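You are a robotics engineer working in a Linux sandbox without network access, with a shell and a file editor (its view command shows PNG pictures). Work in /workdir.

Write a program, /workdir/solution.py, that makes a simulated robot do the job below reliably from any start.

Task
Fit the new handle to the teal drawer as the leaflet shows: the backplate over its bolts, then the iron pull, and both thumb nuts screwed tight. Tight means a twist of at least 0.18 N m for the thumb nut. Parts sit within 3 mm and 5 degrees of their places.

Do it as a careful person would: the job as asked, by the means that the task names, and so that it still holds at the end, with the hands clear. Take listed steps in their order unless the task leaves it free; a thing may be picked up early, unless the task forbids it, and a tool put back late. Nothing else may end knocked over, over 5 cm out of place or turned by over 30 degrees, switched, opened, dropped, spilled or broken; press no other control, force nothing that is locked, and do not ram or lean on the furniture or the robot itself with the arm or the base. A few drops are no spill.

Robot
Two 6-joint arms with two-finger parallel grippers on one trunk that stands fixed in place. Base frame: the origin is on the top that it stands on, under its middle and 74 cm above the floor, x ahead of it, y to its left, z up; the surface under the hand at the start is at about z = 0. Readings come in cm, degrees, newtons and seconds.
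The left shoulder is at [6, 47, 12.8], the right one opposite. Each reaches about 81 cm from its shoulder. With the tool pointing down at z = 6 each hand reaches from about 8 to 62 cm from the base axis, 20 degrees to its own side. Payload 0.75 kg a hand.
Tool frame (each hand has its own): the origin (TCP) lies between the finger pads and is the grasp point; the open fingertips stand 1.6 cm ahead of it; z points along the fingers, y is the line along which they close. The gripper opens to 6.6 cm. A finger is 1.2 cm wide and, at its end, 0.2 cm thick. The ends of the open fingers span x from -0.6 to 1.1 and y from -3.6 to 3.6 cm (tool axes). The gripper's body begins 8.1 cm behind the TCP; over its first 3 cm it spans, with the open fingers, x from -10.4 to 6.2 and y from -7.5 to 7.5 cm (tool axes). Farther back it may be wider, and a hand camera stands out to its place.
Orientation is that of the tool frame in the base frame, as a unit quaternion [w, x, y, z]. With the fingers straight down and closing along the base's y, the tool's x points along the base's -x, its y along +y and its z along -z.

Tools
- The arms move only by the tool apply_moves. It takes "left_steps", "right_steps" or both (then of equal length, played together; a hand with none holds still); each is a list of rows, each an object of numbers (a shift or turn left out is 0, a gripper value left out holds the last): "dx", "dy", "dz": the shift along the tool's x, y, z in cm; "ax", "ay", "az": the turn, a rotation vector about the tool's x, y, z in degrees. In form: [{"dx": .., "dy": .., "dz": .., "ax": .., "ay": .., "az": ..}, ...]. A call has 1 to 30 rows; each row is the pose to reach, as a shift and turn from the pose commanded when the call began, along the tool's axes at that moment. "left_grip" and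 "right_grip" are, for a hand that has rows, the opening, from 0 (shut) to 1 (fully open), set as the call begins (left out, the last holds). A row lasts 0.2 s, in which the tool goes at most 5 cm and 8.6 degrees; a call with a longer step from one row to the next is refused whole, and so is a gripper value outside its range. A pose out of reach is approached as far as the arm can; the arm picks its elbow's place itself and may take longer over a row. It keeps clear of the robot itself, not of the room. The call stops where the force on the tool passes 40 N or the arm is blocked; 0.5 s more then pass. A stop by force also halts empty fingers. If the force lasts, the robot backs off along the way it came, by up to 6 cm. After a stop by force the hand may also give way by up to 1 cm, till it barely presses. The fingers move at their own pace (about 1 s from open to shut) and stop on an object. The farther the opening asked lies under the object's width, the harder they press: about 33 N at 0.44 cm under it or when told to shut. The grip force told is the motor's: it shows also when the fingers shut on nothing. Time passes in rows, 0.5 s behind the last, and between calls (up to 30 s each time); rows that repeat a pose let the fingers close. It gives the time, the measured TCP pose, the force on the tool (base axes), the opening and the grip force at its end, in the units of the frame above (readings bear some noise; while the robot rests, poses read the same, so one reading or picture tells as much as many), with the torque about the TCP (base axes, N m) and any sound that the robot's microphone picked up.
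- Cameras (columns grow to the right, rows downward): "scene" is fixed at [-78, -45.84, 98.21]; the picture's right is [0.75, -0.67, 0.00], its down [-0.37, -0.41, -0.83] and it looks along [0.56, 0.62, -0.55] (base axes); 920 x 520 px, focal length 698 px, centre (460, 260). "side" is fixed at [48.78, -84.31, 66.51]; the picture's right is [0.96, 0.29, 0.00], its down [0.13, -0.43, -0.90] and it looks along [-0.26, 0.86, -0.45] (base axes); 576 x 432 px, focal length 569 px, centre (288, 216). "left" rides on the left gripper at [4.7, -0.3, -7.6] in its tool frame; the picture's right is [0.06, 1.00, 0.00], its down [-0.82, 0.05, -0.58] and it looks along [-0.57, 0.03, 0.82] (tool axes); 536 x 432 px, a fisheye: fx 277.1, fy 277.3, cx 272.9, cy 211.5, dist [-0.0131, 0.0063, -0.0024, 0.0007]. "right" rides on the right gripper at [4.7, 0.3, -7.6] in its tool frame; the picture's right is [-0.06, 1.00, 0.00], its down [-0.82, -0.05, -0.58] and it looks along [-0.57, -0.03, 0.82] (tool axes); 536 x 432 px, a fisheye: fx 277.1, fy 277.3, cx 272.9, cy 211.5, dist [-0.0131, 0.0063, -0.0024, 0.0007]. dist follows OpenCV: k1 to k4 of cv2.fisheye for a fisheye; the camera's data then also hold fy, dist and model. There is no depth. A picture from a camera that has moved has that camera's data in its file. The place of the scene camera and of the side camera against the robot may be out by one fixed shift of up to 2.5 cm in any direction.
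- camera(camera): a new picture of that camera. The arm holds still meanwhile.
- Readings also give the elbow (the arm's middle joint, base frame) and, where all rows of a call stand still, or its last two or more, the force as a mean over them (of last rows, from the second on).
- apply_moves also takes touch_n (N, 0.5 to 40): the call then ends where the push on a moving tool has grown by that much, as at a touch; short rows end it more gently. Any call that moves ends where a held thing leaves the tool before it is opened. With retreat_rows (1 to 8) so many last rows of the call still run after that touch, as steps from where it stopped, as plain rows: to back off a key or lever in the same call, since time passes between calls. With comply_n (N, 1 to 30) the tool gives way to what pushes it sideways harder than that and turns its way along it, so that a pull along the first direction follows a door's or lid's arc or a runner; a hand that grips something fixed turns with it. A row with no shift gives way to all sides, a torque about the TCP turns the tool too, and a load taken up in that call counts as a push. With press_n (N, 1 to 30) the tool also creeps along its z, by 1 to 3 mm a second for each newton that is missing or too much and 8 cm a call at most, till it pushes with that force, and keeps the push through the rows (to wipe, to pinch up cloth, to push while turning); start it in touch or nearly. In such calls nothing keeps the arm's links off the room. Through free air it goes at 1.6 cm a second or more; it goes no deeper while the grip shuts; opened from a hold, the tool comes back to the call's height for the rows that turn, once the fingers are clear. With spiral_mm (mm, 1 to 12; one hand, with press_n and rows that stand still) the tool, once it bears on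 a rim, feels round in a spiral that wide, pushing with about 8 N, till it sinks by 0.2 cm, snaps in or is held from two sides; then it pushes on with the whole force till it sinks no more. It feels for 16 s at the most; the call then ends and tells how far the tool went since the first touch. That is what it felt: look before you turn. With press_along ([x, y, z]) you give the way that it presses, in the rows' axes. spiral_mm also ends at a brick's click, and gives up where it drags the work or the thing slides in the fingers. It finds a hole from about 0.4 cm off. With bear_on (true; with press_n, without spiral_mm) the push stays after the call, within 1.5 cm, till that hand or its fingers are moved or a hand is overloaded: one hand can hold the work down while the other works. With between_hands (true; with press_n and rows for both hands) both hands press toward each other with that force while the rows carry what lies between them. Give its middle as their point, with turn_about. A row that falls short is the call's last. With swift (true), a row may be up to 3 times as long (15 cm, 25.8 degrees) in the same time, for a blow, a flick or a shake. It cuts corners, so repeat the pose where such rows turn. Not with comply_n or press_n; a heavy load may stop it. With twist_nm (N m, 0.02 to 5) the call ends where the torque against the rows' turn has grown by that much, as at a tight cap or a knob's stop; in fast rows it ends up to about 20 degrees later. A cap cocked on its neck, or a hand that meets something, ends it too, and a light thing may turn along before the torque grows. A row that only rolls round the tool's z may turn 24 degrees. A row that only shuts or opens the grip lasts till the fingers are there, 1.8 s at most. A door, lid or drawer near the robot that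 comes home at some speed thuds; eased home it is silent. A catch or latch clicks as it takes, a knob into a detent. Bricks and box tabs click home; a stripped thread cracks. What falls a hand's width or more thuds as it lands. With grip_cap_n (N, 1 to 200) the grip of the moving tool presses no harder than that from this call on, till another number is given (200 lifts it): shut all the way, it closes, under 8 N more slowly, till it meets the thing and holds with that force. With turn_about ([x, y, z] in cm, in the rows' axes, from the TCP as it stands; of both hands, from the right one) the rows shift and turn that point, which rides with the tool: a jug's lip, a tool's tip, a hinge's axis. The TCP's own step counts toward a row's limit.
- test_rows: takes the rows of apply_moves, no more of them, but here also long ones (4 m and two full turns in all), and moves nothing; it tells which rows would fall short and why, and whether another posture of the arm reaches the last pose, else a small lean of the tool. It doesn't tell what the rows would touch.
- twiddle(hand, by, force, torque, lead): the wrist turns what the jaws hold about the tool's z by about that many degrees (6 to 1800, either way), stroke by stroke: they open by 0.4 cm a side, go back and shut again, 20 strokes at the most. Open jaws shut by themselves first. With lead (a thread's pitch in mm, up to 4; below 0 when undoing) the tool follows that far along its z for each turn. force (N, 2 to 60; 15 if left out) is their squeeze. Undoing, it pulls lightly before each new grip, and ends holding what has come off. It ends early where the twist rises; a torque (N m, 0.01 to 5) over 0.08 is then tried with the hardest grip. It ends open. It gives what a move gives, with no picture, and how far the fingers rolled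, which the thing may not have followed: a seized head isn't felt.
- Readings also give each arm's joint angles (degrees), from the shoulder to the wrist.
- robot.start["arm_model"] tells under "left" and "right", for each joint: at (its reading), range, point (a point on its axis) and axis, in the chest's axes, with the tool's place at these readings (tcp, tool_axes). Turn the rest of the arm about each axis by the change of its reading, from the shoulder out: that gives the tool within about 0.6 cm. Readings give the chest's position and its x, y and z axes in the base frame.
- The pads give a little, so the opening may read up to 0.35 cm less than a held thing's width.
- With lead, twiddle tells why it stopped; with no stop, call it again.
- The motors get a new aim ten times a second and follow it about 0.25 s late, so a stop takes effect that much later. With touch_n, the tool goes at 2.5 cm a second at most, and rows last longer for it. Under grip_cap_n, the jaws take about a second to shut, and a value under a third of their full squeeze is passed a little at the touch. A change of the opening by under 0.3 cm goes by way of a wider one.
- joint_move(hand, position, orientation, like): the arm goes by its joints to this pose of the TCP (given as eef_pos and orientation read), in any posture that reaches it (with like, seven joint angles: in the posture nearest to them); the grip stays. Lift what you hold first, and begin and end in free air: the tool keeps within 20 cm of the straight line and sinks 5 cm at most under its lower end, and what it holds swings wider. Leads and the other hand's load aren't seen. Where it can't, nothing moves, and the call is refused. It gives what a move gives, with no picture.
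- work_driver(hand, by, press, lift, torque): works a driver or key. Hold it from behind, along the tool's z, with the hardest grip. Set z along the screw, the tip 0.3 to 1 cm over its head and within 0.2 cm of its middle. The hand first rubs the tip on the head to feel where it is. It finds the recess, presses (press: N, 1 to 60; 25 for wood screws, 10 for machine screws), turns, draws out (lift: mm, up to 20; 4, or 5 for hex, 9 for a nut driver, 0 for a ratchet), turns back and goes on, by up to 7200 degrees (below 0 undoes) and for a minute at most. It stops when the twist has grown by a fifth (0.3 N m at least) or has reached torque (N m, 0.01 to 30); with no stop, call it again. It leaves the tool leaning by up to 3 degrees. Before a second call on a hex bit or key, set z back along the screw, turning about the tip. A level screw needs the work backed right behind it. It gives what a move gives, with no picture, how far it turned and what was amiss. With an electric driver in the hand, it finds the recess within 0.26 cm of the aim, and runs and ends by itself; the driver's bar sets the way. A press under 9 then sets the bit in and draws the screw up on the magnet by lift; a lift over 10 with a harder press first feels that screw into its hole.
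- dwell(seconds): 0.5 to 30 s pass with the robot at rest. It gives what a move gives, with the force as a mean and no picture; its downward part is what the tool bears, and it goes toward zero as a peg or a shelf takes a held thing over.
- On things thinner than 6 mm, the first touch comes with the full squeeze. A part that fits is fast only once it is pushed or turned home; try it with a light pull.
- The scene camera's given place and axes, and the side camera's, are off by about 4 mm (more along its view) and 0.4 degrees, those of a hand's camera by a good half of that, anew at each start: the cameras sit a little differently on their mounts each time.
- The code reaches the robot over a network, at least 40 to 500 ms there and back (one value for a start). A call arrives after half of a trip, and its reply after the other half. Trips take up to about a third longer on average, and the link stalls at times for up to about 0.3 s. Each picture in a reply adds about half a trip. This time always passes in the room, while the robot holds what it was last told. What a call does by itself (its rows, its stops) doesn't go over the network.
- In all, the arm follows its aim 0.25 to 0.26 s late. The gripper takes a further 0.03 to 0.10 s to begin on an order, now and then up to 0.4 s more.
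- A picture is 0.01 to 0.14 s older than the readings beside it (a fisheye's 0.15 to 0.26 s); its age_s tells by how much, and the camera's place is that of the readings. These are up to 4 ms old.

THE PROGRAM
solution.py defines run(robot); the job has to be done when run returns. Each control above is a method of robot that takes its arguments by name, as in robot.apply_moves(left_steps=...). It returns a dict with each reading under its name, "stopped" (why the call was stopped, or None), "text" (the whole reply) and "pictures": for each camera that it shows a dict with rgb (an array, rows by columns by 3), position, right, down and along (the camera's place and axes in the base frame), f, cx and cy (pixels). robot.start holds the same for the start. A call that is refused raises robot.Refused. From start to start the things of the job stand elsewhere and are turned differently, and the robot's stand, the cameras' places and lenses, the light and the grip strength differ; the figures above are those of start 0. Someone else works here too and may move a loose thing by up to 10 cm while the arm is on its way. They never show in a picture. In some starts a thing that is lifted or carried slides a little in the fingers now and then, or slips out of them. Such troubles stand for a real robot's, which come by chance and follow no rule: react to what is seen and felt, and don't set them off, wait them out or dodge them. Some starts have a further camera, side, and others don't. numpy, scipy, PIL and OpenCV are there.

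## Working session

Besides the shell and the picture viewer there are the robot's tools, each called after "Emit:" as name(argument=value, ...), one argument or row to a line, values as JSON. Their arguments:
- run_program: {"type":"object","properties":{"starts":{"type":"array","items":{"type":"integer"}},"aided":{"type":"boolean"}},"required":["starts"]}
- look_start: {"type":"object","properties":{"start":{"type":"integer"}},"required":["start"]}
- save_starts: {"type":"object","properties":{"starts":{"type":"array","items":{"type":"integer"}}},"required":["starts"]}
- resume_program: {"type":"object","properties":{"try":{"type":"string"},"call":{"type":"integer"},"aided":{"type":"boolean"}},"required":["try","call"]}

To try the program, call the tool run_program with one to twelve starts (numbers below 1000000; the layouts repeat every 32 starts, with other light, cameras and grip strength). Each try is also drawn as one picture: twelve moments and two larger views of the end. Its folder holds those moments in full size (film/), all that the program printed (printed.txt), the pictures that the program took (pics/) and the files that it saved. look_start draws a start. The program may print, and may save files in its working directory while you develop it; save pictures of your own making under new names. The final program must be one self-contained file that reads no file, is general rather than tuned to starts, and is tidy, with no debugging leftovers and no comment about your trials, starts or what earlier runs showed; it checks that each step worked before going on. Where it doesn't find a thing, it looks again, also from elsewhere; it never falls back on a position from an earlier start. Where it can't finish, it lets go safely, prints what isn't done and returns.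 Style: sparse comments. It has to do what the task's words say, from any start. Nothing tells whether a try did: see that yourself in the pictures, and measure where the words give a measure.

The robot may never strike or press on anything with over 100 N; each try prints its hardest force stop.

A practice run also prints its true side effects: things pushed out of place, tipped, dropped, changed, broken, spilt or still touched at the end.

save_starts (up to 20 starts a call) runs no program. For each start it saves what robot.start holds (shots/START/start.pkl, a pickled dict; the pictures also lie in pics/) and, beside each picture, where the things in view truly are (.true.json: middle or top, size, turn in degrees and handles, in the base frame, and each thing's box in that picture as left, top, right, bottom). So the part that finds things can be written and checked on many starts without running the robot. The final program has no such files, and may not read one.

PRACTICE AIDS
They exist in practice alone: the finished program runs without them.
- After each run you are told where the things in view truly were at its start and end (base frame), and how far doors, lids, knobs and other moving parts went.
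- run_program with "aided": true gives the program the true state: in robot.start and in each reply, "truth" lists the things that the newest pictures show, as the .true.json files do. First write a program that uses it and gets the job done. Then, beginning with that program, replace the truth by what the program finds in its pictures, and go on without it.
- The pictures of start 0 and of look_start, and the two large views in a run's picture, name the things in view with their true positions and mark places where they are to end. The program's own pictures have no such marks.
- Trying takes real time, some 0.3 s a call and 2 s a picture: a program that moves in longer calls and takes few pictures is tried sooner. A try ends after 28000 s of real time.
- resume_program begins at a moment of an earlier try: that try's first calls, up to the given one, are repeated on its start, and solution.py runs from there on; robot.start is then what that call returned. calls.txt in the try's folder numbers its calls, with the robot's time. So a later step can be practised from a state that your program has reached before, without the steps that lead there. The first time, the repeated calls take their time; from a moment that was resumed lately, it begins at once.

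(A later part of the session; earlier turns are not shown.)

```bash
cd /workdir && wc src/* && cat src/a_vision.py
```

```text
  347  2118 15684 src/a_vision.py
  225  1297 10522 src/b_kin.py
   38   102  1846 src/base0.py
   42   120  1971 src/vis0.py
   65   173  4277 src/x_exp.py
   32   116  1818 src/z_dev.py
  749  3926 36118 total
import cv2
import numpy as np
from scipy import ndimage as ndi
from scipy.spatial.transform import Rotation

inv, norm = np.linalg.inv, np.linalg.norm

# Lengths are in cm and angles in degrees. Poses are 4 x 4 matrices.
TOP = 14.9
SPAN = 8.0
BOLT = 2.0
TIP = 1.56
OPEN = 6.6


# ---------------------------------------------------------------- geometry

def pose(p=(0, 0, 0), r=(0, 0, 0)):
    T = np.eye(4)
    T[:3, :3] = cv2.Rodrigues(np.radians(np.asarray(r, float)))[0]
    T[:3, 3] = p
    return T


def turn(x=0.0, y=0.0, z=0.0):
    return pose(r=(x, y, z))


def twist(v):
    return pose(v[:3], v[3:6])


def untwist(T):
    return np.r_[T[:3, 3], Rotation.from_matrix(T[:3, :3]).as_rotvec(degrees=True)]


def apply(T, P):
    return np.asarray(P, float) @ T[:3, :3].T + T[:3, 3]


def adjoint(T):
    A = np.zeros((6, 6))
    A[:3, :3] = A[3:, 3:] = T[:3, :3]
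    A[:3, 3:] = np.radians(np.cross(T[:3, 3], T[:3, :3].T).T)
    return A


def unit(v):
    return v / (norm(v, axis=-1, keepdims=True) + 1e-12)


def yaw_of(T):
    return np.degrees(np.arctan2(T[1, 0], T[0, 0]))


def tilt_of(T):
    return np.degrees(np.arccos(np.clip(T[2, 2], -1, 1)))


def wrap(a):
    return (a + 180) % 360 - 180


def spread(*sigma):
    return np.diag(np.square(np.repeat(np.asarray(sigma, float), 6 // len(sigma))))


# ------------------------------------------------------------------ shapes

def prism(corners, low, high):
    return np.array([(x, y, z) for x, y in corners for z in (low, high)], float)


def lathe(profile, T=np.eye(4), n=24):
    a = np.linspace(0, 2 * np.pi, n, endpoint=False)
    return apply(T, np.vstack([np.c_[r * np.cos(a), r * np.sin(a), 0 * a + z] for r, z in profile]))


def mirrored(corners):
    return [(x, s * y) for x, y in corners for s in (1, -1)]


class Shape:
    """A union of convex pieces, with round through holes (x, radius, low, high)."""

    def __init__(self, pieces, holes=(), sharp_above=-99):
        self.pieces, self.holes, self.sharp_above = pieces, holes, sharp_above

    def hulls(self, eye):
        for V in self.pieces:
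            D = unit(V - eye)
            w = unit(unit(D.max(0) + D.min(0)) + unit(np.clip(eye, V.min(0), V.max(0)) - eye))
            u = unit(np.cross(w, np.eye(3)[np.argmin(abs(w))]))
            flat = np.c_[D @ u, D @ np.cross(w, u)] / np.maximum(D @ w, 0.02)[:, None]
            yield V[cv2.convexHull(flat.astype(np.float32), returnPoints=False)[:, 0]]

    @staticmethod
    def walk(hull, eye, step):
        ahead = np.roll(hull, -1, 0)
        length = norm(unit(ahead - eye) - unit(hull - eye), axis=1)
        ends = np.cumsum(length)
        n = max(12, int(ends[-1] / step))
        at = (np.arange(n) + 0.5) * ends[-1] / n
        k = np.searchsorted(ends, at)
        t = 1 - (ends[k] - at) / length[k]
        a, b = (1 - t) / norm(hull[k] - eye, axis=1), t / norm(ahead[k] - eye, axis=1)
        return hull[k] + (b / (a + b))[:, None] * (ahead - hull)[k], unit(ahead - hull)[k]

    def outline(self, eye, step):
        """Points of the silhouette seen from eye, and their outward directions."""
        hulls = list(self.hulls(eye))
        walls = [unit(np.cross(H - eye, np.roll(H, -1, 0) - eye)) for H in hulls]
        points, outward = [], []

        def covers(P, slack):
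            return np.array([(unit(P - eye) @ W.T).min(1) > slack for W in walls])

        for i, H in enumerate(hulls):
            P, along = self.walk(H, eye, step)
            free = ~np.delete(covers(P, -0.004), i, 0).any(0) & (P[:, 2] > self.sharp_above)
            points.append(P[free])
            outward.append(unit(np.cross(along, P - eye))[free])
        for x, r, low, high in self.holes:
            rim = lathe([(1, 0)], n=20)
            near, far = (high, low) if eye[2] > low else (low, high)
            for z, other in ((near, far), (far, near)):
                P = rim * r + [x, 0, z]
                Q = P + (P - eye) * (other - z) / (z - eye[2])
                free = (np.hypot(Q[:, 0] - x, Q[:, 1]) < r) & (covers(P, 0).sum(0) < 2)
                points.append(P[free])
                outward.append(-rim[free])
        return np.vstack(points), np.vstack(outward)


def both_ends(pieces):
    return [V * [s, 1, 1] for V in pieces for s in (1, -1)]


BAR = 3.27
FRONT = Shape([np.vstack([prism(mirrored([(16 - i, 5.6 - i), (i - 16, 5.6 - i)]), -1.6, z)
                          for i, z in ((0, -0.17), (0.05, -0.05), (0.17, 0))])], sharp_above=-0.5)
CHIPS = np.array([(-2.41, -3.07, 0), (-0.64, 3.07, 0), (15.16, -0.58, 0), (-13.88, 0.73, 0), (6.2, 1.19, 0),
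                  (11.28, -4.28, 0), (1.04, -5.11, 0), (-9.76, -0.7, 0), (-11.38, 4.71, 0), (-15.29, -3.3, 0),
                  (1.29, 2.81, 0), (-15.11, 1.03, 0), (3.98, 0.83, 0), (13.86, 2.25, 0), (0.84, -2.15, 0),
                  (-5.62, 2.9, 0), (-8.41, 3.16, 0), (-10.49, 2.06, 0)])
BOLTS = Shape(both_ends([lathe([(0.3, 0), (0.3, BOLT - 0.08), (0.22, BOLT)], pose((SPAN, 0, 0)), 12)]))
PLATE = Shape([prism(mirrored([(10.8, 0.7), (9.4, 2), (-9.4, 2), (-10.8, 0.7)]), 0, 0.4)],
              [(s * SPAN, 0.35, 0, 0.4) for s in (1, -1)])
PULL = Shape([lathe([(0.42, -3.3), (0.7, -2.8), (0.7, 2.8), (0.42, 3.3)], pose((0, 0, BAR), (0, 90, 0)))]
             + both_ends([prism(mirrored([(9.2, 0.5), (8, 1.2), (4.1, 0.8), (3.6, 0.4)]), 0, 0.4),
                          np.vstack([lathe([(0.42, 0)], pose(p), 12) for p in ((4.25, 0, 0.4), (3.95, 0, 2.5))]),
                          np.vstack([lathe([(0.42, 0)], pose(p, (0, a, 0)), 12) for p, a in
                                     (((3.95, 0, 2.5), 0), ((3.7, 0, 3.05), -45), ((3.2, 0, BAR), -90))])]),
             [(s * SPAN, 0.35, 0, 0.4) for s in (1, -1)])
NUT = Shape([lathe([(1.3, 0), (1.3, 1.3), (0.9, 1.48), (0.3, 1.6)], n=36)])


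def fingers(width):
    blade = [(0.84, 0.02, TIP), (-0.155, 0.02, TIP), (0.84, 0.2, TIP), (2.0, 2.0, -3.6), (-2.13, 0.52, -4.6)]
    root = prism([(2.8, 1.2), (2.8, 6), (-2.4, 0.6), (-2.4, 6)], -7, -4.2)
    pieces = [(np.array(V) + [0, width / 2, 0]) * [1, s, 1] for V in (blade, root) for s in (1, -1)]
    return Shape(pieces, sharp_above=-1.8)


# ---------------------------------------------------------------- pictures

def sample(image, uv):
    if not len(uv):
        return np.zeros(uv.shape[:-1])
    flat = np.asarray(uv, np.float32).reshape(len(uv), -1, 2)
    return cv2.remap(image, flat[..., 0], flat[..., 1], cv2.INTER_LINEAR).reshape(uv.shape[:-1] + image.shape[2:])


class View:
    def __init__(self, picture):
        self.rgb = np.asarray(picture["rgb"], np.float32)
        self.r, self.g, self.b = cv2.split(self.rgb)
        self.f = np.array([picture["f"], picture.get("fy", picture["f"])])
        self.c = np.array([picture["cx"], picture["cy"]])
        self.k = picture["dist"] if picture.get("model") == "fisheye" else None
        u, _, vt = np.linalg.svd(np.c_[picture["right"], picture["down"], picture["along"]])
        self.T = pose(picture["position"])
        self.T[:3, :3] = u @ vt
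        self.clear = np.zeros(self.r.shape, np.float32)
        self.clear[1:-1, 1:-1] = 1
        if self.k is not None:
            y, x = np.indices(self.r.shape)
            self.clear *= np.hypot(x - self.c[0], y - self.c[1]) < 1.04 * self.f[0]

    def bend(self, t):
        return t * (1 + sum(k * t ** (2 * i + 2) for i, k in enumerate(self.k)))

    def pixels(self, P):
        if self.k is None:
            return P[..., :2] / np.maximum(P[..., 2:], 1e-3) * self.f + self.c
        r = np.hypot(P[..., 0], P[..., 1]) + 1e-9
        return P[..., :2] * (self.bend(np.minimum(np.arctan2(r, P[..., 2]), 1.7)) / r)[..., None] * self.f + self.c

    def rays(self, uv):
        m = (np.asarray(uv, float) - self.c) / self.f
        r = norm(m, axis=-1, keepdims=True) + 1e-9
        t = np.arctan(r) if self.k is None else r
        for _ in range(0 if self.k is None else 4):
            t = t - self.bend(t) + r
        return np.concatenate([m * np.sin(t) / r, np.cos(t)], -1)

    def cover(self, shape, C, margin=0):
        """Mask of the pixels that a shape at pose C in the camera's frame takes up."""
        mask = np.zeros(self.r.shape, np.uint8)
        eye = inv(C)[:3, 3]
        for H in shape.hulls(eye):
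            uv = self.pixels(apply(C, shape.walk(H, eye, 2 / self.f[0])[0]))
            cv2.fillPoly(mask, [np.round(uv * 8).astype(np.int32)], 1, shift=3)
        if margin:
            mask = cv2.dilate(mask, cv2.getStructuringElement(cv2.MORPH_ELLIPSE, (2 * margin + 1,) * 2))
        return mask.astype(np.float32)


class Fit:
    """Pose C of a shape in the camera's frame, from the edges where `image` falls off outward.

    The prior and the resulting covariance are over a twist in the shape's own frame.
    """

    def __init__(self, view, shape, image, C, prior, reaches, clear=None, marks=None, least=3.0, step=4.0,
                 begin=None):
        self.view = view
        clear = view.clear if clear is None else clear
        weight = np.zeros((7, 7))
        weight[:6, :6], weight[6, 6] = inv(prior), 1 / 0.5 ** 2
        x = np.zeros(7) if begin is None else np.r_[untwist(inv(C) @ begin), 0]
        for reach in reaches:
            self.C = C @ twist(x)
            P, normal, found, strong = self.edges(shape, image, clear, reach, least, step)
            self.seen = len(P)
            P, normal, found = P[strong], normal[strong], found[strong]
            edge = np.ones(len(P))
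            if marks and reach <= 6:
                M, uv = marks(self.C)
                P, found = np.vstack([P, M, M]), np.vstack([found, uv, uv])
                normal = np.vstack([normal, np.repeat(np.eye(2), len(M), 0)])
                edge = np.r_[edge, np.zeros(2 * len(M))]
            noise = np.where(edge > 0, max(1.2, reach / 2), 0.4)

            def misfit(x):
                return ((view.pixels(apply(C @ twist(x), P)) - found) * normal).sum(1) + x[6] * edge

            for width in (1, 0.6, 0.4, 0.3, 0.25):
                r = misfit(x)
                J = np.array([(misfit(x + d) - r) / 1e-3 for d in np.eye(7) * 1e-3]).T
                w = 1 / (1 + (r / max(0.8, width * reach)) ** 2) ** 2 / noise ** 2
                self.info = J.T @ (w[:, None] * J)
                x = x - np.linalg.solve(self.info + weight, J.T @ (w * r) + weight @ x)
        r = misfit(x)
        self.C, self.shift, self.swell = C @ twist(x), x[:6], x[6]
        self.cov = inv(self.info + weight)[:6, :6]
        self.good = int((abs(r[edge > 0]) < 1.2).sum())
        self.marks = int((abs(r[edge == 0]) < 1.0).sum()) // 2
        self.share = self.good / max(self.seen, 1)

    def edges(self, shape, image, clear, reach, least, step):
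        view = self.view
        P, out = shape.outline(inv(self.C)[:3, 3], step / view.f[0])
        uv = view.pixels(apply(self.C, P))
        along = np.cross(out, unit(P - inv(self.C)[:3, 3]))
        on_rim = (out[:, 2] == 0)[:, None]
        along = np.where(on_rim, np.cross(out, [0, 0, 1]), along)
        normal = unit(view.pixels(apply(self.C, P + 0.01 * along)) - uv)[:, ::-1] * [1, -1]
        normal *= np.sign(((view.pixels(apply(self.C, P + 0.01 * out)) - uv) * normal).sum(1))[:, None]
        s = np.arange(-reach - 3, reach + 3.1, 0.5)
        line = uv[:, None] + s[None, :, None] * normal[:, None]
        slope = -2 * ndi.gaussian_filter1d(sample(image, line), 1.6, axis=1, order=1, mode="nearest")
        usable = ndi.minimum_filter1d(sample(clear, line), 7, axis=1) > 0.99
        peak = slope >= ndi.maximum_filter1d(slope, 3, axis=1)
        score = slope * usable * peak * (abs(s) <= reach) * (1 - 0.4 * (s / reach) ** 2)
        k = np.clip(score.argmax(1), 1, len(s) - 2)
        a, b, c = (slope[np.arange(len(k)), k + d] for d in (-1, 0, 1))
        at = s[k] + 0.25 * (a - c) / np.minimum(a - 2 * b + c, -1e-6)
        strong = score.max(1) > least
        keep = usable[:, len(s) // 2]
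        return P[keep], normal[keep], (uv + at[:, None] * normal)[keep], strong[keep]


def chips(view, C, clear):
    """Middles of the paint chips on the drawer's front, in its frame, and their areas."""
    cell = 0.05
    x, y = np.meshgrid(np.arange(-16, 16, cell), np.arange(-5.6, 5.6, cell))
    grid = np.stack([x, y, 0 * x], -1)
    uv = view.pixels(apply(C, grid))
    teal = cv2.GaussianBlur(sample((view.g + view.b) / 2 - 0.7 * view.r, uv), (0, 0), 1.2)
    paint = cv2.blur(cv2.morphologyEx(teal, cv2.MORPH_CLOSE, np.ones((25, 25))), (9, 9))
    bare = 1 - teal / np.maximum(paint, 10)
    hidden = ndi.maximum_filter(sample(clear, uv) < 0.99, 5, mode="constant", cval=1)
    labels, _ = ndi.label(bare > 0.22)
    found = []
    for i, box in enumerate(ndi.find_objects(labels)):
        blob = labels[box] == i + 1
        peak = bare[box][blob].max()
        if peak > 0.36 and blob.sum() < 600 and not hidden[box][blob].any():
            w = np.clip(bare[box] - 0.2, 0, None) * blob
            found.append([*np.tensordot(w, grid[box], 2) / w.sum(), bare[box][blob].sum() * cell ** 2])
    return np.array(found).reshape(-1, 4)


def match(view, T, image, shape, rest, middle, radius, yaws, floor, cell=0.25, ring=0.8, count=1, clear=None):
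    """Likeliest places of a shape that rests on a level, seen from camera pose T, as (score, pose)."""
    clear = view.clear if clear is None else clear
    pieces = [apply(rest, V) for V in shape.pieces]
    half = int((max(norm(V[:, :2], axis=1).max() for V in pieces) + ring) / cell) + 1
    n = int(radius / cell)
    x, y = np.meshgrid(*[m + np.arange(-n - half, n + half + 1) * cell for m in middle[:2]])
    heights = np.array([V[:, 2].max() - 0.4 for V in pieces])
    upper = heights > heights.min() + 1.5
    layers = []
    for chosen in (upper, ~upper):
        if chosen.any():
            uv = view.pixels(apply(inv(T), np.stack([x, y, 0 * x + heights[chosen].mean() + 0.2], -1)))
            seen, value = sample(clear, uv), sample(image, uv)
            layers.append(([V for V, c in zip(pieces, chosen) if c], seen, seen * value, seen * value ** 2))
    disc = cv2.getStructuringElement(cv2.MORPH_ELLIPSE, (2 * int(ring / cell) + 1,) * 2)
    best, best_yaw = np.full((2 * n + 1,) * 2, -1.0), np.zeros((2 * n + 1,) * 2)
    for yaw in yaws:
        sums, area = 0, 0
        for group, seen, value, square in layers:
            inside = np.zeros((2 * half + 1,) * 2, np.uint8)
            for V in group:
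                corners = np.round((apply(turn(z=yaw), V)[:, :2] / cell + half) * 8).astype(np.int32)
                cv2.fillConvexPoly(inside, cv2.convexHull(corners), 1, shift=3)
            whole, inside = cv2.dilate(inside, disc).astype(np.float32), inside.astype(np.float32)
            area += inside.sum()
            sums = sums + np.array([cv2.matchTemplate(a, b, cv2.TM_CCORR) for a, b in (
                (seen, inside), (seen, whole), (value, inside), (value, whole), (square, whole))], float)
        n_in, n_all, s_in, s_all, s_sq = sums
        n_all = np.maximum(n_all, 1)
        part, mean = np.clip(n_in / n_all, 0.02, 0.98), s_all / n_all
        variance = np.maximum(s_sq / n_all - mean ** 2, 0) + floor ** 2
        score = (s_in - n_in * mean) / n_all / np.sqrt(part * (1 - part) * variance)
        score *= np.clip(n_in / area / 0.6, 0, 1) ** 0.5
        best_yaw[score > best] = yaw
        best = np.maximum(best, score)
    found = []
    for _ in range(count):
        i, j = np.unravel_index(best.argmax(), best.shape)
        place = (x[i + half, j + half], y[i + half, j + half], 0)
        found.append((best[i, j], pose(place, (0, 0, best_yaw[i, j])) @ rest))
        cv2.circle(best, (int(j), int(i)), int(2.4 / cell), -1, -1)
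    return found
```

```bash
cd /workdir && cat src/b_kin.py src/x_exp.py src/z_dev.py build.sh dbg.py summ.py
```

```text
from a_vision import *  #DEV


# -------------------------------------------------------------- kinematics

def grasp_pose(p, heading, pitch=0.0, roll=0.0):
    """Tool pose with the fingers down; heading is where its camera faces, pitch leans the fingers that way."""
    return pose(p, (0, 0, heading)) @ turn(x=roll) @ turn(y=180 - pitch)


class Linkage:
    """Joints: swing, shoulder, elbow, forearm roll, wrist bend, tool roll."""

    def __init__(self, start, side):
        model = start["arm_model"][side]
        real = [0, 1, 3, 4, 5, 6]
        points, axes = np.array(model["point"])[real], np.array(model["axis"])[real]
        self.shoulder = points[1] + start["chest position"]
        self.upper, self.fore = norm(points[2] - points[1]), norm(points[4] - points[2])
        self.hand = norm(model["tcp"] - points[4])
        T = pose(np.add(model["tcp"], start["chest position"]))
        T[:3, :3] = np.array(model["tool_axes"]).T
        q = self.angles(T)
        self.sign = np.sign((self.frames(q)[2] * axes).sum(1))
        self.zero = q - self.sign * np.array(model["at"])[real]
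        self.limits = np.sort(self.zero[:, None] + self.sign[:, None] * np.array(model["range"])[real], axis=1)

    def stretch(self, T):
        return norm(T[:3, 3] - self.hand * T[:3, 2] - self.shoulder) - self.upper - self.fore

    def angles(self, T):
        w = T[:3, 3] - self.hand * T[:3, 2] - self.shoulder
        swing = np.degrees(np.arctan2(w[1], w[0]))
        bend = np.arccos(np.clip((w @ w - self.upper ** 2 - self.fore ** 2) / (2 * self.upper * self.fore), -1, 1))
        lift = np.arctan2(w[2], np.hypot(w[0], w[1])) + np.arctan2(self.fore * np.sin(bend),
                                                                  self.upper + self.fore * np.cos(bend))
        M = (turn(z=swing) @ turn(y=90 + np.degrees(bend - lift)))[:3, :3].T @ T[:3, :3]
        return np.r_[swing, np.degrees([np.pi / 2 - lift, bend, np.arctan2(M[1, 2], M[0, 2]),
                                        np.arccos(np.clip(M[2, 2], -1, 1)), np.arctan2(M[2, 1], -M[2, 0])])]

    def frames(self, q):
        """Tool pose, and a point on each joint's axis with that axis; q may hold many postures."""
        q = np.radians(q)
        T, points, axes = np.tile(pose(self.shoulder), q.shape[:-1] + (1, 1)), [], []
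        for j, length in enumerate((0, self.upper, self.fore, 0, self.hand, 0)):
            a, b, axis = (0, 1, 2) if j in (0, 3, 5) else (2, 0, 1)
            points.append(T[..., :3, 3].copy())
            axes.append(T[..., :3, axis].copy())
            c, s = np.cos(q[..., j, None]), np.sin(q[..., j, None])
            T[..., a], T[..., b] = c * T[..., a] + s * T[..., b], c * T[..., b] - s * T[..., a]
            T[..., 3] += length * T[..., 2]
        return T, np.array(points), np.array(axes)

    def tool(self, q):
        return self.frames(q)[0]

    def jacobian(self, q):
        """Twist in the tool's frame for each degree of each joint."""
        T, points, axes = self.frames(q)
        return np.vstack([T[:3, :3].T @ np.radians(np.cross(axes, T[:3, 3] - points)).T, T[:3, :3].T @ axes.T])


# -------------------------------------------------------------------- arms

PLAY = np.array([0.16, 0.68, 0.32, 0.12, 0.16, 0.19])
SAG = np.array([0, -1.0, -0.55, 0, 0, 0])


class Trouble(Exception):
    pass


class Arm:
    """One arm. Poses are true ones: the readings corrected by `error` (six joint offsets, camera mount)."""

    def __init__(self, robot, side, error):
        self.robot, self.side, self.error = robot, side, error
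        self.links = Linkage(robot.start, side)
        self.lag = SAG.copy()
        self.read(robot.start)
        self.home = self.q + SAG
        self.rated_mount = inv(self.links.tool(self.q)) @ View(robot.start["pictures"][side]).T
        self.load, self.hold, self.calibrated = None, None, False

    def read(self, reply):
        links, (w, *xyz) = self.links, reply[self.side + "_orientation"]
        T = pose(reply[self.side + "_eef_pos"], Rotation.from_quat([*xyz, w]).as_rotvec(degrees=True))
        joints = links.zero + links.sign * np.delete(reply[self.side + "_joint angles"], 2)
        weight = np.array([5, 5, 5, 0.5, 0.5, 0.5])
        J = links.jacobian(joints) * weight[:, None]
        self.q = joints + np.linalg.solve(J.T @ J + np.eye(6), J.T @ (weight * untwist(inv(links.tool(joints)) @ T)))
        self.width = reply[self.side + "_gripper_width"]
        self.reply = reply

    def call(self, tool, aim=None, **arguments):
        self.read(getattr(self.robot, tool)(**arguments))
        self.lag = SAG + (0 if aim is None else np.clip(aim - self.q - SAG, -1.3 * PLAY, 1.3 * PLAY))
        return self.reply

    @property
    def tool(self):
        return self.links.tool(self.q + self.error[:6])

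    @property
    def mount(self):
        return self.rated_mount @ twist(self.error[6:])

    @property
    def camera(self):
        return self.tool @ self.mount

    def angles(self, T):
        return self.links.angles(T) - self.error[:6]

    def reaches(self, T, spare=1.0):
        if self.links.stretch(T) > -spare:
            return False
        q = self.angles(T)
        inside = (q > self.links.limits[:, 0] + 5).all() and (q < self.links.limits[:, 1] - 5).all()
        return inside and q[2] < 148 and abs(q[3]) < 80 and q[4] > 20 and abs(q[5]) < 145

    def follow(self, path, pace=4.0, rest=0, **options):
        """Command the postures of path in turn; False if the robot stopped on the way."""
        aims, last = [], self.q + self.lag
        for q in path:
            T = self.links.tool(np.linspace(last, q, 9))
            steps = np.array([untwist(inv(a) @ b) for a, b in zip(T, T[1:])])
            n = int(8 * max(norm(steps[:, :3], axis=1).max() / pace, norm(steps[:, 3:], axis=1).max() / 7.5)) + 1
            aims += list(np.linspace(last, q, n + 1)[1:])
            last = q
        aims += [last] * rest
        origin = self.q + self.lag
        for part in np.array_split(np.array(aims), (len(aims) + 21) // 22):
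            rows = [untwist(T) for T in inv(self.links.tool(origin)) @ self.links.tool(part)]
            steps = [dict(zip(("dx", "dy", "dz", "ax", "ay", "az"), row.tolist())) for row in rows]
            origin = part[-1]
            if self.call("apply_moves", origin, **{self.side + "_steps": steps}, **options)["stopped"]:
                return False
        return True

    def aim(self, q, before):
        """The command that brings sagging joints with friction from `before` to rest at q."""
        return q + SAG + PLAY * np.tanh((q - before) / 0.1)

    def slide(self, T, pace=2.0, **options):
        """Go to T along a straight line."""
        begin, was = self.tool, self.q
        way = untwist(inv(begin) @ T)
        n = int(norm(way[:3]) / 1.5) + 1
        postures = [was] + [self.angles(begin @ twist(way * (k + 1) / n)) for k in range(n)]
        path = [self.aim(q, before) for before, q in zip(postures, postures[1:])]
        done = self.follow([path[0] - postures[1] + was] + path, pace, **options)
        self.note_motion(postures[-2])
        return done

    def note_motion(self, was):
        moved = abs(self.q - was) > 0.08 + 0.15 * PLAY
        self.lag[moved] = (SAG + PLAY * np.sign(self.q - was))[moved]

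    def settle(self, T, within, tries=10):
        """Creep to T till each part of the twist left is within its bound, moving as few joints as will do."""
        within = np.asarray(within, float)
        for _ in range(tries):
            miss = untwist(inv(self.tool) @ T) / within
            if abs(miss).max() < 1:
                return True
            J = self.links.jacobian(self.q) / within[:, None]
            choices = []
            for bits in range(1, 64):
                A = J * (bits >> np.arange(6) & 1)
                step = np.linalg.solve(A.T @ A + 0.05 * np.eye(6), A.T @ miss)
                choices.append((norm(miss - A @ step) ** 2 + norm(0.05 * A) ** 2 + 0.05 * step @ step, step))
            step = min(choices, key=lambda c: c[0])[1]
            slack, was = self.lag - SAG, self.q
            push = np.sign(step) * np.maximum(0.85 * PLAY, slack * np.sign(step))
            self.follow([was + 0.9 * step + SAG + np.where(step != 0, push, np.clip(slack, -0.7 * PLAY, 0.7 * PLAY))])
            self.note_motion(was)
        return abs(untwist(inv(self.tool) @ T) / within).max() < 1

    def grip(self, width, force=200, rows=3):
        steps = {self.side + "_steps": [{"dz": 0.0}] * rows, self.side + "_grip": float(np.clip(width / OPEN, 0, 1))}
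        self.call("apply_moves", self.q + self.lag, grip_cap_n=force, **steps)

    def look(self):
        self.call("dwell", self.q + self.lag, seconds=0.5)
        view = View(self.robot.camera(camera=self.side)["pictures"][self.side])
        view.frame = view.clear
        view.clear = view.frame * (1 - view.cover(fingers(self.width), inv(self.mount), 4 if self.calibrated else 12))
        return view


class Belief:
    """Kalman filter over both arms' errors, the drawer's pose and the pose of one loose part."""

    SLOTS = {"left": slice(0, 12), "right": slice(12, 24), "drawer": slice(24, 30), "part": slice(30, 36)}

    def __init__(self):
        self.x = np.zeros(36)
        self.P = np.diag(np.square([1.3, 0.5, 0.6, 2.8, 1.6, 3.0, 0.22, 0.22, 0.22, 0.2, 0.15, 0.1] * 2 + [1] * 12))
        self.base = {}

    def place(self, slot, T, cov):
        s = self.SLOTS[slot]
        self.base[slot], self.x[s], self.P[s], self.P[:, s] = T, 0, 0, 0
        self.P[s, s] = cov

    def where(self, slot):
        return self.base[slot] @ twist(self.x[self.SLOTS[slot]])

    def expect(self, arm, slot=None):
        """Pose in the arm's camera of a slot's thing (or of the tool), its Jacobian and its covariance."""
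        H, first = np.zeros((6, 36)), self.SLOTS[arm.side].start
        C = inv(arm.camera) @ self.where(slot) if slot else inv(arm.mount)
        to_thing = adjoint(inv(arm.mount @ C))
        H[:, first + 6:first + 12] = -adjoint(inv(C))
        if slot:
            H[:, first:first + 6] = -to_thing @ arm.links.jacobian(arm.q + arm.error[:6])
            H[:, self.SLOTS[slot]] = np.eye(6)
        return C, H, H @ self.P @ H.T + to_thing @ spread(0.04, 0.15) @ to_thing.T * (1 if slot else 0.2)

    def absorb(self, H, S, fit):
        gain = self.P @ H.T @ inv(S)
        self.x += gain @ fit.shift
        self.P -= gain @ (S - fit.cov) @ gain.T
        self.P = (self.P + self.P.T) / 2
from b_kin import *  #DEV
def tealness(v): return np.clip((v.g-v.r)/(v.g+v.r+20),-.02,.08)
class Job:
    def __init__(s,robot):
        s.robot=robot; s.belief=Belief(); s.arms={h:Arm(robot,h,s.belief.x[Belief.SLOTS[h]]) for h in('left','right')}
    def go(s,arm,*Ts):
        qs=[arm.q]+[arm.angles(T) for T in Ts]; arm.follow([arm.aim(b,a) for a,b in zip(qs,qs[1:])],3); arm.note_motion(qs[-2])
    def fit_front(s,v,C,S,begin,clear):
        def marks(C):
            c=chips(v,C,clear*(1-v.cover(BOLTS,C,3)))[:,:3]; d=norm(c[:,None]-CHIPS,axis=2); ok=d.min(1)<.5
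            return CHIPS[d.argmin(1)[ok]],v.pixels(apply(C,c[ok]))
        return Fit(v,FRONT,v.g-v.r,C,S,(8,5,3,2),clear,marks,2,begin=begin)
    def calibrate(s,arm,D):
        v=arm.look(); b=s.belief
        C,H,S=b.expect(arm); f=Fit(v,fingers(arm.width),-v.g,C,S,(16,10,5,2,2),v.frame); b.absorb(H,S,f); arm.calibrated=True
        note('fingers',f.shift,f.share,f.good); Cf=f.C
        sc,W=match(v,arm.camera,tealness(v),FRONT,pose((0,0,TOP)),D[:3,3],5,yaw_of(D)+np.arange(-10,11,2),.02,.4,1.5)[0]
        begin=Fit(v,FRONT,v.g-v.r,inv(arm.camera)@W,spread(.5,2),(20,12,6,4),least=2).C
        if 'drawer' not in b.base: b.place('drawer',D,spread(1,1,.02,.03,.03,1))
        C,H,S=b.expect(arm,'drawer'); f=s.fit_front(v,C,S,begin,v.clear); b.absorb(H,S,f)
        note('drawer',f.share,f.marks,arm.error); show('cal',v,[(FRONT,f.C),(BOLTS,f.C),(fingers(arm.width),Cf)])
    def see(s,arm,shape=None,feat=None,loose=1.,on=()):
        v=arm.look(); b=s.belief; clear=v.clear; items=[]
        if shape:
            A=adjoint(inv(arm.hold)); g=Fit(v,shape,feat(v),inv(arm.mount)@arm.hold,A@spread(.3,.15,.2,2,4,1.5)@A.T*loose**2,(16,8,4,2,2) if loose>.5 else (4,2,2),step=3)
            arm.hold=arm.mount@g.C; clear=clear*(1-v.cover(shape,g.C,3)); items=[(shape,g.C)]
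            note(' held',untwist(turn(y=180)@arm.hold),g.share,g.swell)
        C,H,S=b.expect(arm,'drawer')
        for sh,z in on: clear=clear*(1-v.cover(sh,C@pose((0,0,z)),4))
        f=s.fit_front(v,C,S,None,clear); b.absorb(H,S,f)
        note(' drawer',f.share,f.marks,f.shift,'part',untwist(inv(f.C)@g.C) if shape else '')
        show('see',v,[(FRONT,f.C),(BOLTS,f.C)]+items)
        return arm.camera@f.C
    def part(s,arm,shape,feat,W,first=True):
        v=arm.look(); b=s.belief
        if first:
            sc,W=match(v,arm.camera,feat(v),shape,pose((0,0,W[2,3])),W[:3,3],4,yaw_of(W)+np.arange(-8,9,2),3)[0]
            b.place('part',W,spread(1,1,.03,.05,.05,3))
        C,H,S=b.expect(arm,'part'); f=Fit(v,shape,feat(v),C,S,(10,5,3,2),least=2,step=3); b.absorb(H,S,f)
        note('part',f.share,f.shift,untwist(b.where('part'))); show('part',v,[(shape,f.C)])
        return b.where('part')
white=lambda v:np.minimum(v.r,v.b)
def tp(name,z,k=0):
    t=true(name)[k]; return pose([*t[0][:2],z],[0,0,t[1]])
def run(robot):
    j=Job(robot); a=j.arms['left']; D=tp('drawer',TOP); W=tp('backplate',1.4)
    j.go(a,D@grasp_pose([0,3,11],90)); j.calibrate(a,D)
    j.go(a,D@grasp_pose([-5,0,8],0)); j.see(a)
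    j.go(a,W@grasp_pose([-4,0,23],0),W@grasp_pose([-5,0,13],0)); W=j.part(a,PLATE,white,W)
    G=grasp_pose([-2.7,0,.2+1.0],0)
    j.go(a,W@pose([0,0,3])@G); W=j.part(a,PLATE,white,W,False)
    a.slide(W@G,1); note(untwist(inv(a.tool)@W@G)); a.settle(W@G,[.1,.07,.07,.5,.7,.5]); note(untwist(inv(a.tool)@W@G))
    a.grip(0); a.hold=inv(a.tool)@W; note(a.width,a.reply['left_grip_force'],true('backplate'))
    a.slide(W@pose([0,0,3])@G); note(true('backplate'))
    D=j.belief.where('drawer')
    j.go(a,W@pose([0,0,19])@G,D@pose([0,1,4.5])@G); D=j.see(a,PLATE,white)
    for off in ([0,0,0],[.1,0,0],[0,.1,0],[.2,0,0],[0,.2,0],[0,0,1.4],[0,.3,0],[-.4,0,0]):
        note('=====',off)
        goal=lambda z:D@pose([*off[:2],z],[0,0,off[2]])@inv(a.hold)
        a.slide(goal(2.9),1); D=j.see(a,PLATE,white,.3); a.slide(goal(2.3),1); a.settle(goal(2.25),[.04,.04,.08,.6,.4,.2],14); D=j.see(a,PLATE,white,.1)
        for z in(2.0,1.75,1.5,1.2):
            a.slide(goal(z),.3); note(z,untwist(inv(D)@a.tool@a.hold),a.reply['left_wrist_force'],true('backplate'),true('drawer')[0][:3])
            if (inv(D)@a.tool@a.hold)[2,3]>z+.35: break
        D=j.see(a,PLATE,white,1)
        a.slide(pose([0,0,1.6])@a.tool,.5)
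import pickle, time, traceback
np.set_printoptions(precision=2,suppress=True,linewidth=200)
class _Rec:
    def __init__(s,robot):
        s.r=robot; s.start=robot.start; s.Refused=robot.Refused; s.log=[('start',{},robot.start)]; s.n=0; s.truth=robot.start.get('truth',[])
    def __getattr__(s,name):
        def f(**kw):
            r=getattr(s.r,name)(**kw); s.n+=1; s.log.append((name,kw,r)); s.truth=r.get('truth',s.truth)
            extra=[l for l in r['text'].split('\n') if not l.startswith(('t:','left_','right_','chest','head pan','taken','left joints','right joints'))]
            if extra or r['stopped']: note('  !',name,r['stopped'],' | '.join(extra)[:330])
            return r
        return f
REC=None; _k=[0]
def note(*a): print(REC.n if REC else '',*[round(float(x),2) if isinstance(x,(float,np.floating)) else x for x in a])
def show(tag,v,items):
    sc=1.5; im=cv2.resize(np.clip(v.rgb[...,::-1],0,255).astype(np.uint8),None,fx=sc,fy=sc,interpolation=cv2.INTER_CUBIC)
    cols=[(0,0,255),(0,255,0),(255,0,255),(0,255,255),(255,128,0)]
    for k,(sh,C) in enumerate(items):
        P=sh if isinstance(sh,np.ndarray) else sh.outline(inv(C)[:3,3],5/v.f[0])[0]
        for u in v.pixels(apply(C,P)):
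            if abs(u).max()<3000: cv2.circle(im,tuple(np.round(((u+.5)*sc-.5)*8).astype(int)),6,cols[k%5],-1,cv2.LINE_AA,3)
    _k[0]+=1; cv2.imwrite(f'd{REC.n:03d}_{_k[0]:03d}_{tag}.jpg',im,[1,88])
def true(name): return [(t['centre'],t['yaw'],t['tilt'],t['foot_top_z']) for t in REC.truth if name in t['name']]
_run=run
def run(robot):
    global REC
    REC=_Rec(robot); t0=time.process_time()
    try: _run(REC)
    except Exception: traceback.print_exc(); raise
    finally:
        print('cpu',round(time.process_time()-t0)); pickle.dump(REC.log,open('log.pkl','wb'))
        print(' '*1600)
#!/bin/bash
cd /workdir; cat "$@" | grep -v '#DEV' > solution.py; python3 -c "import ast;ast.parse(open('solution.py').read())"
import sys; sys.path.insert(0,'/workdir/src')
import cv2, numpy as np, pickle, glob
from mont import mont
from a_vision import *
np.set_printoptions(precision=2,suppress=True,linewidth=220)
def draw(v,items,scale=2,gain=1.0):
    im=cv2.resize(np.clip(v.rgb[...,::-1]*gain,0,255).astype(np.uint8),None,fx=scale,fy=scale,interpolation=cv2.INTER_CUBIC)
    cols=[(0,0,255),(0,255,0),(255,0,255),(0,255,255),(255,128,0)]
    for k,(sh,C) in enumerate(items):
        P=sh if isinstance(sh,np.ndarray) else sh.outline(inv(C)[:3,3],3/v.f[0])[0]
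        for u in v.pixels(apply(C,P)):
            if abs(u).max()<3000: cv2.circle(im,tuple(np.round(((u+.5)*scale-.5)*8).astype(int)),6,cols[k%5],-1,cv2.LINE_AA,3)
    return im
def readpose(r,h):
    q=r[h+'_orientation']; T=pose(r[h+'_eef_pos']); T[:3,:3]=Rotation.from_quat([*q[1:],q[0]]).as_matrix(); return T
def lastrun(k=-1): return sorted(glob.glob('/workdir/runs/*'),key=lambda s:int(s.split('/')[-1].split('_')[0]))[k]
import pickle, json, glob
import numpy as np
def truth(s):
    T={}
    for f in glob.glob(f'shots/{s}/pics/*.true.json'):
        for t in json.load(open(f))['things']:
            T[(t['name'],tuple(t['centre']))]=t
    return list(T.values())
if __name__=='__main__':
  for s in range(32):
    d=pickle.load(open(f'shots/{s}/start.pkl','rb'))
    T=truth(s)
    print(s,list(d['pictures']),d['left_eef_pos'],d['right_eef_pos'],d['chest position'], d['pictures']['scene']['position'])
    for t in sorted(T,key=lambda t:t['name']):
        if t['name'] in('covered button',): continue
        print('    ',t['name'],t['centre'],t['size'],t['yaw'],t['tilt'] or '', end=';')
    print()
```

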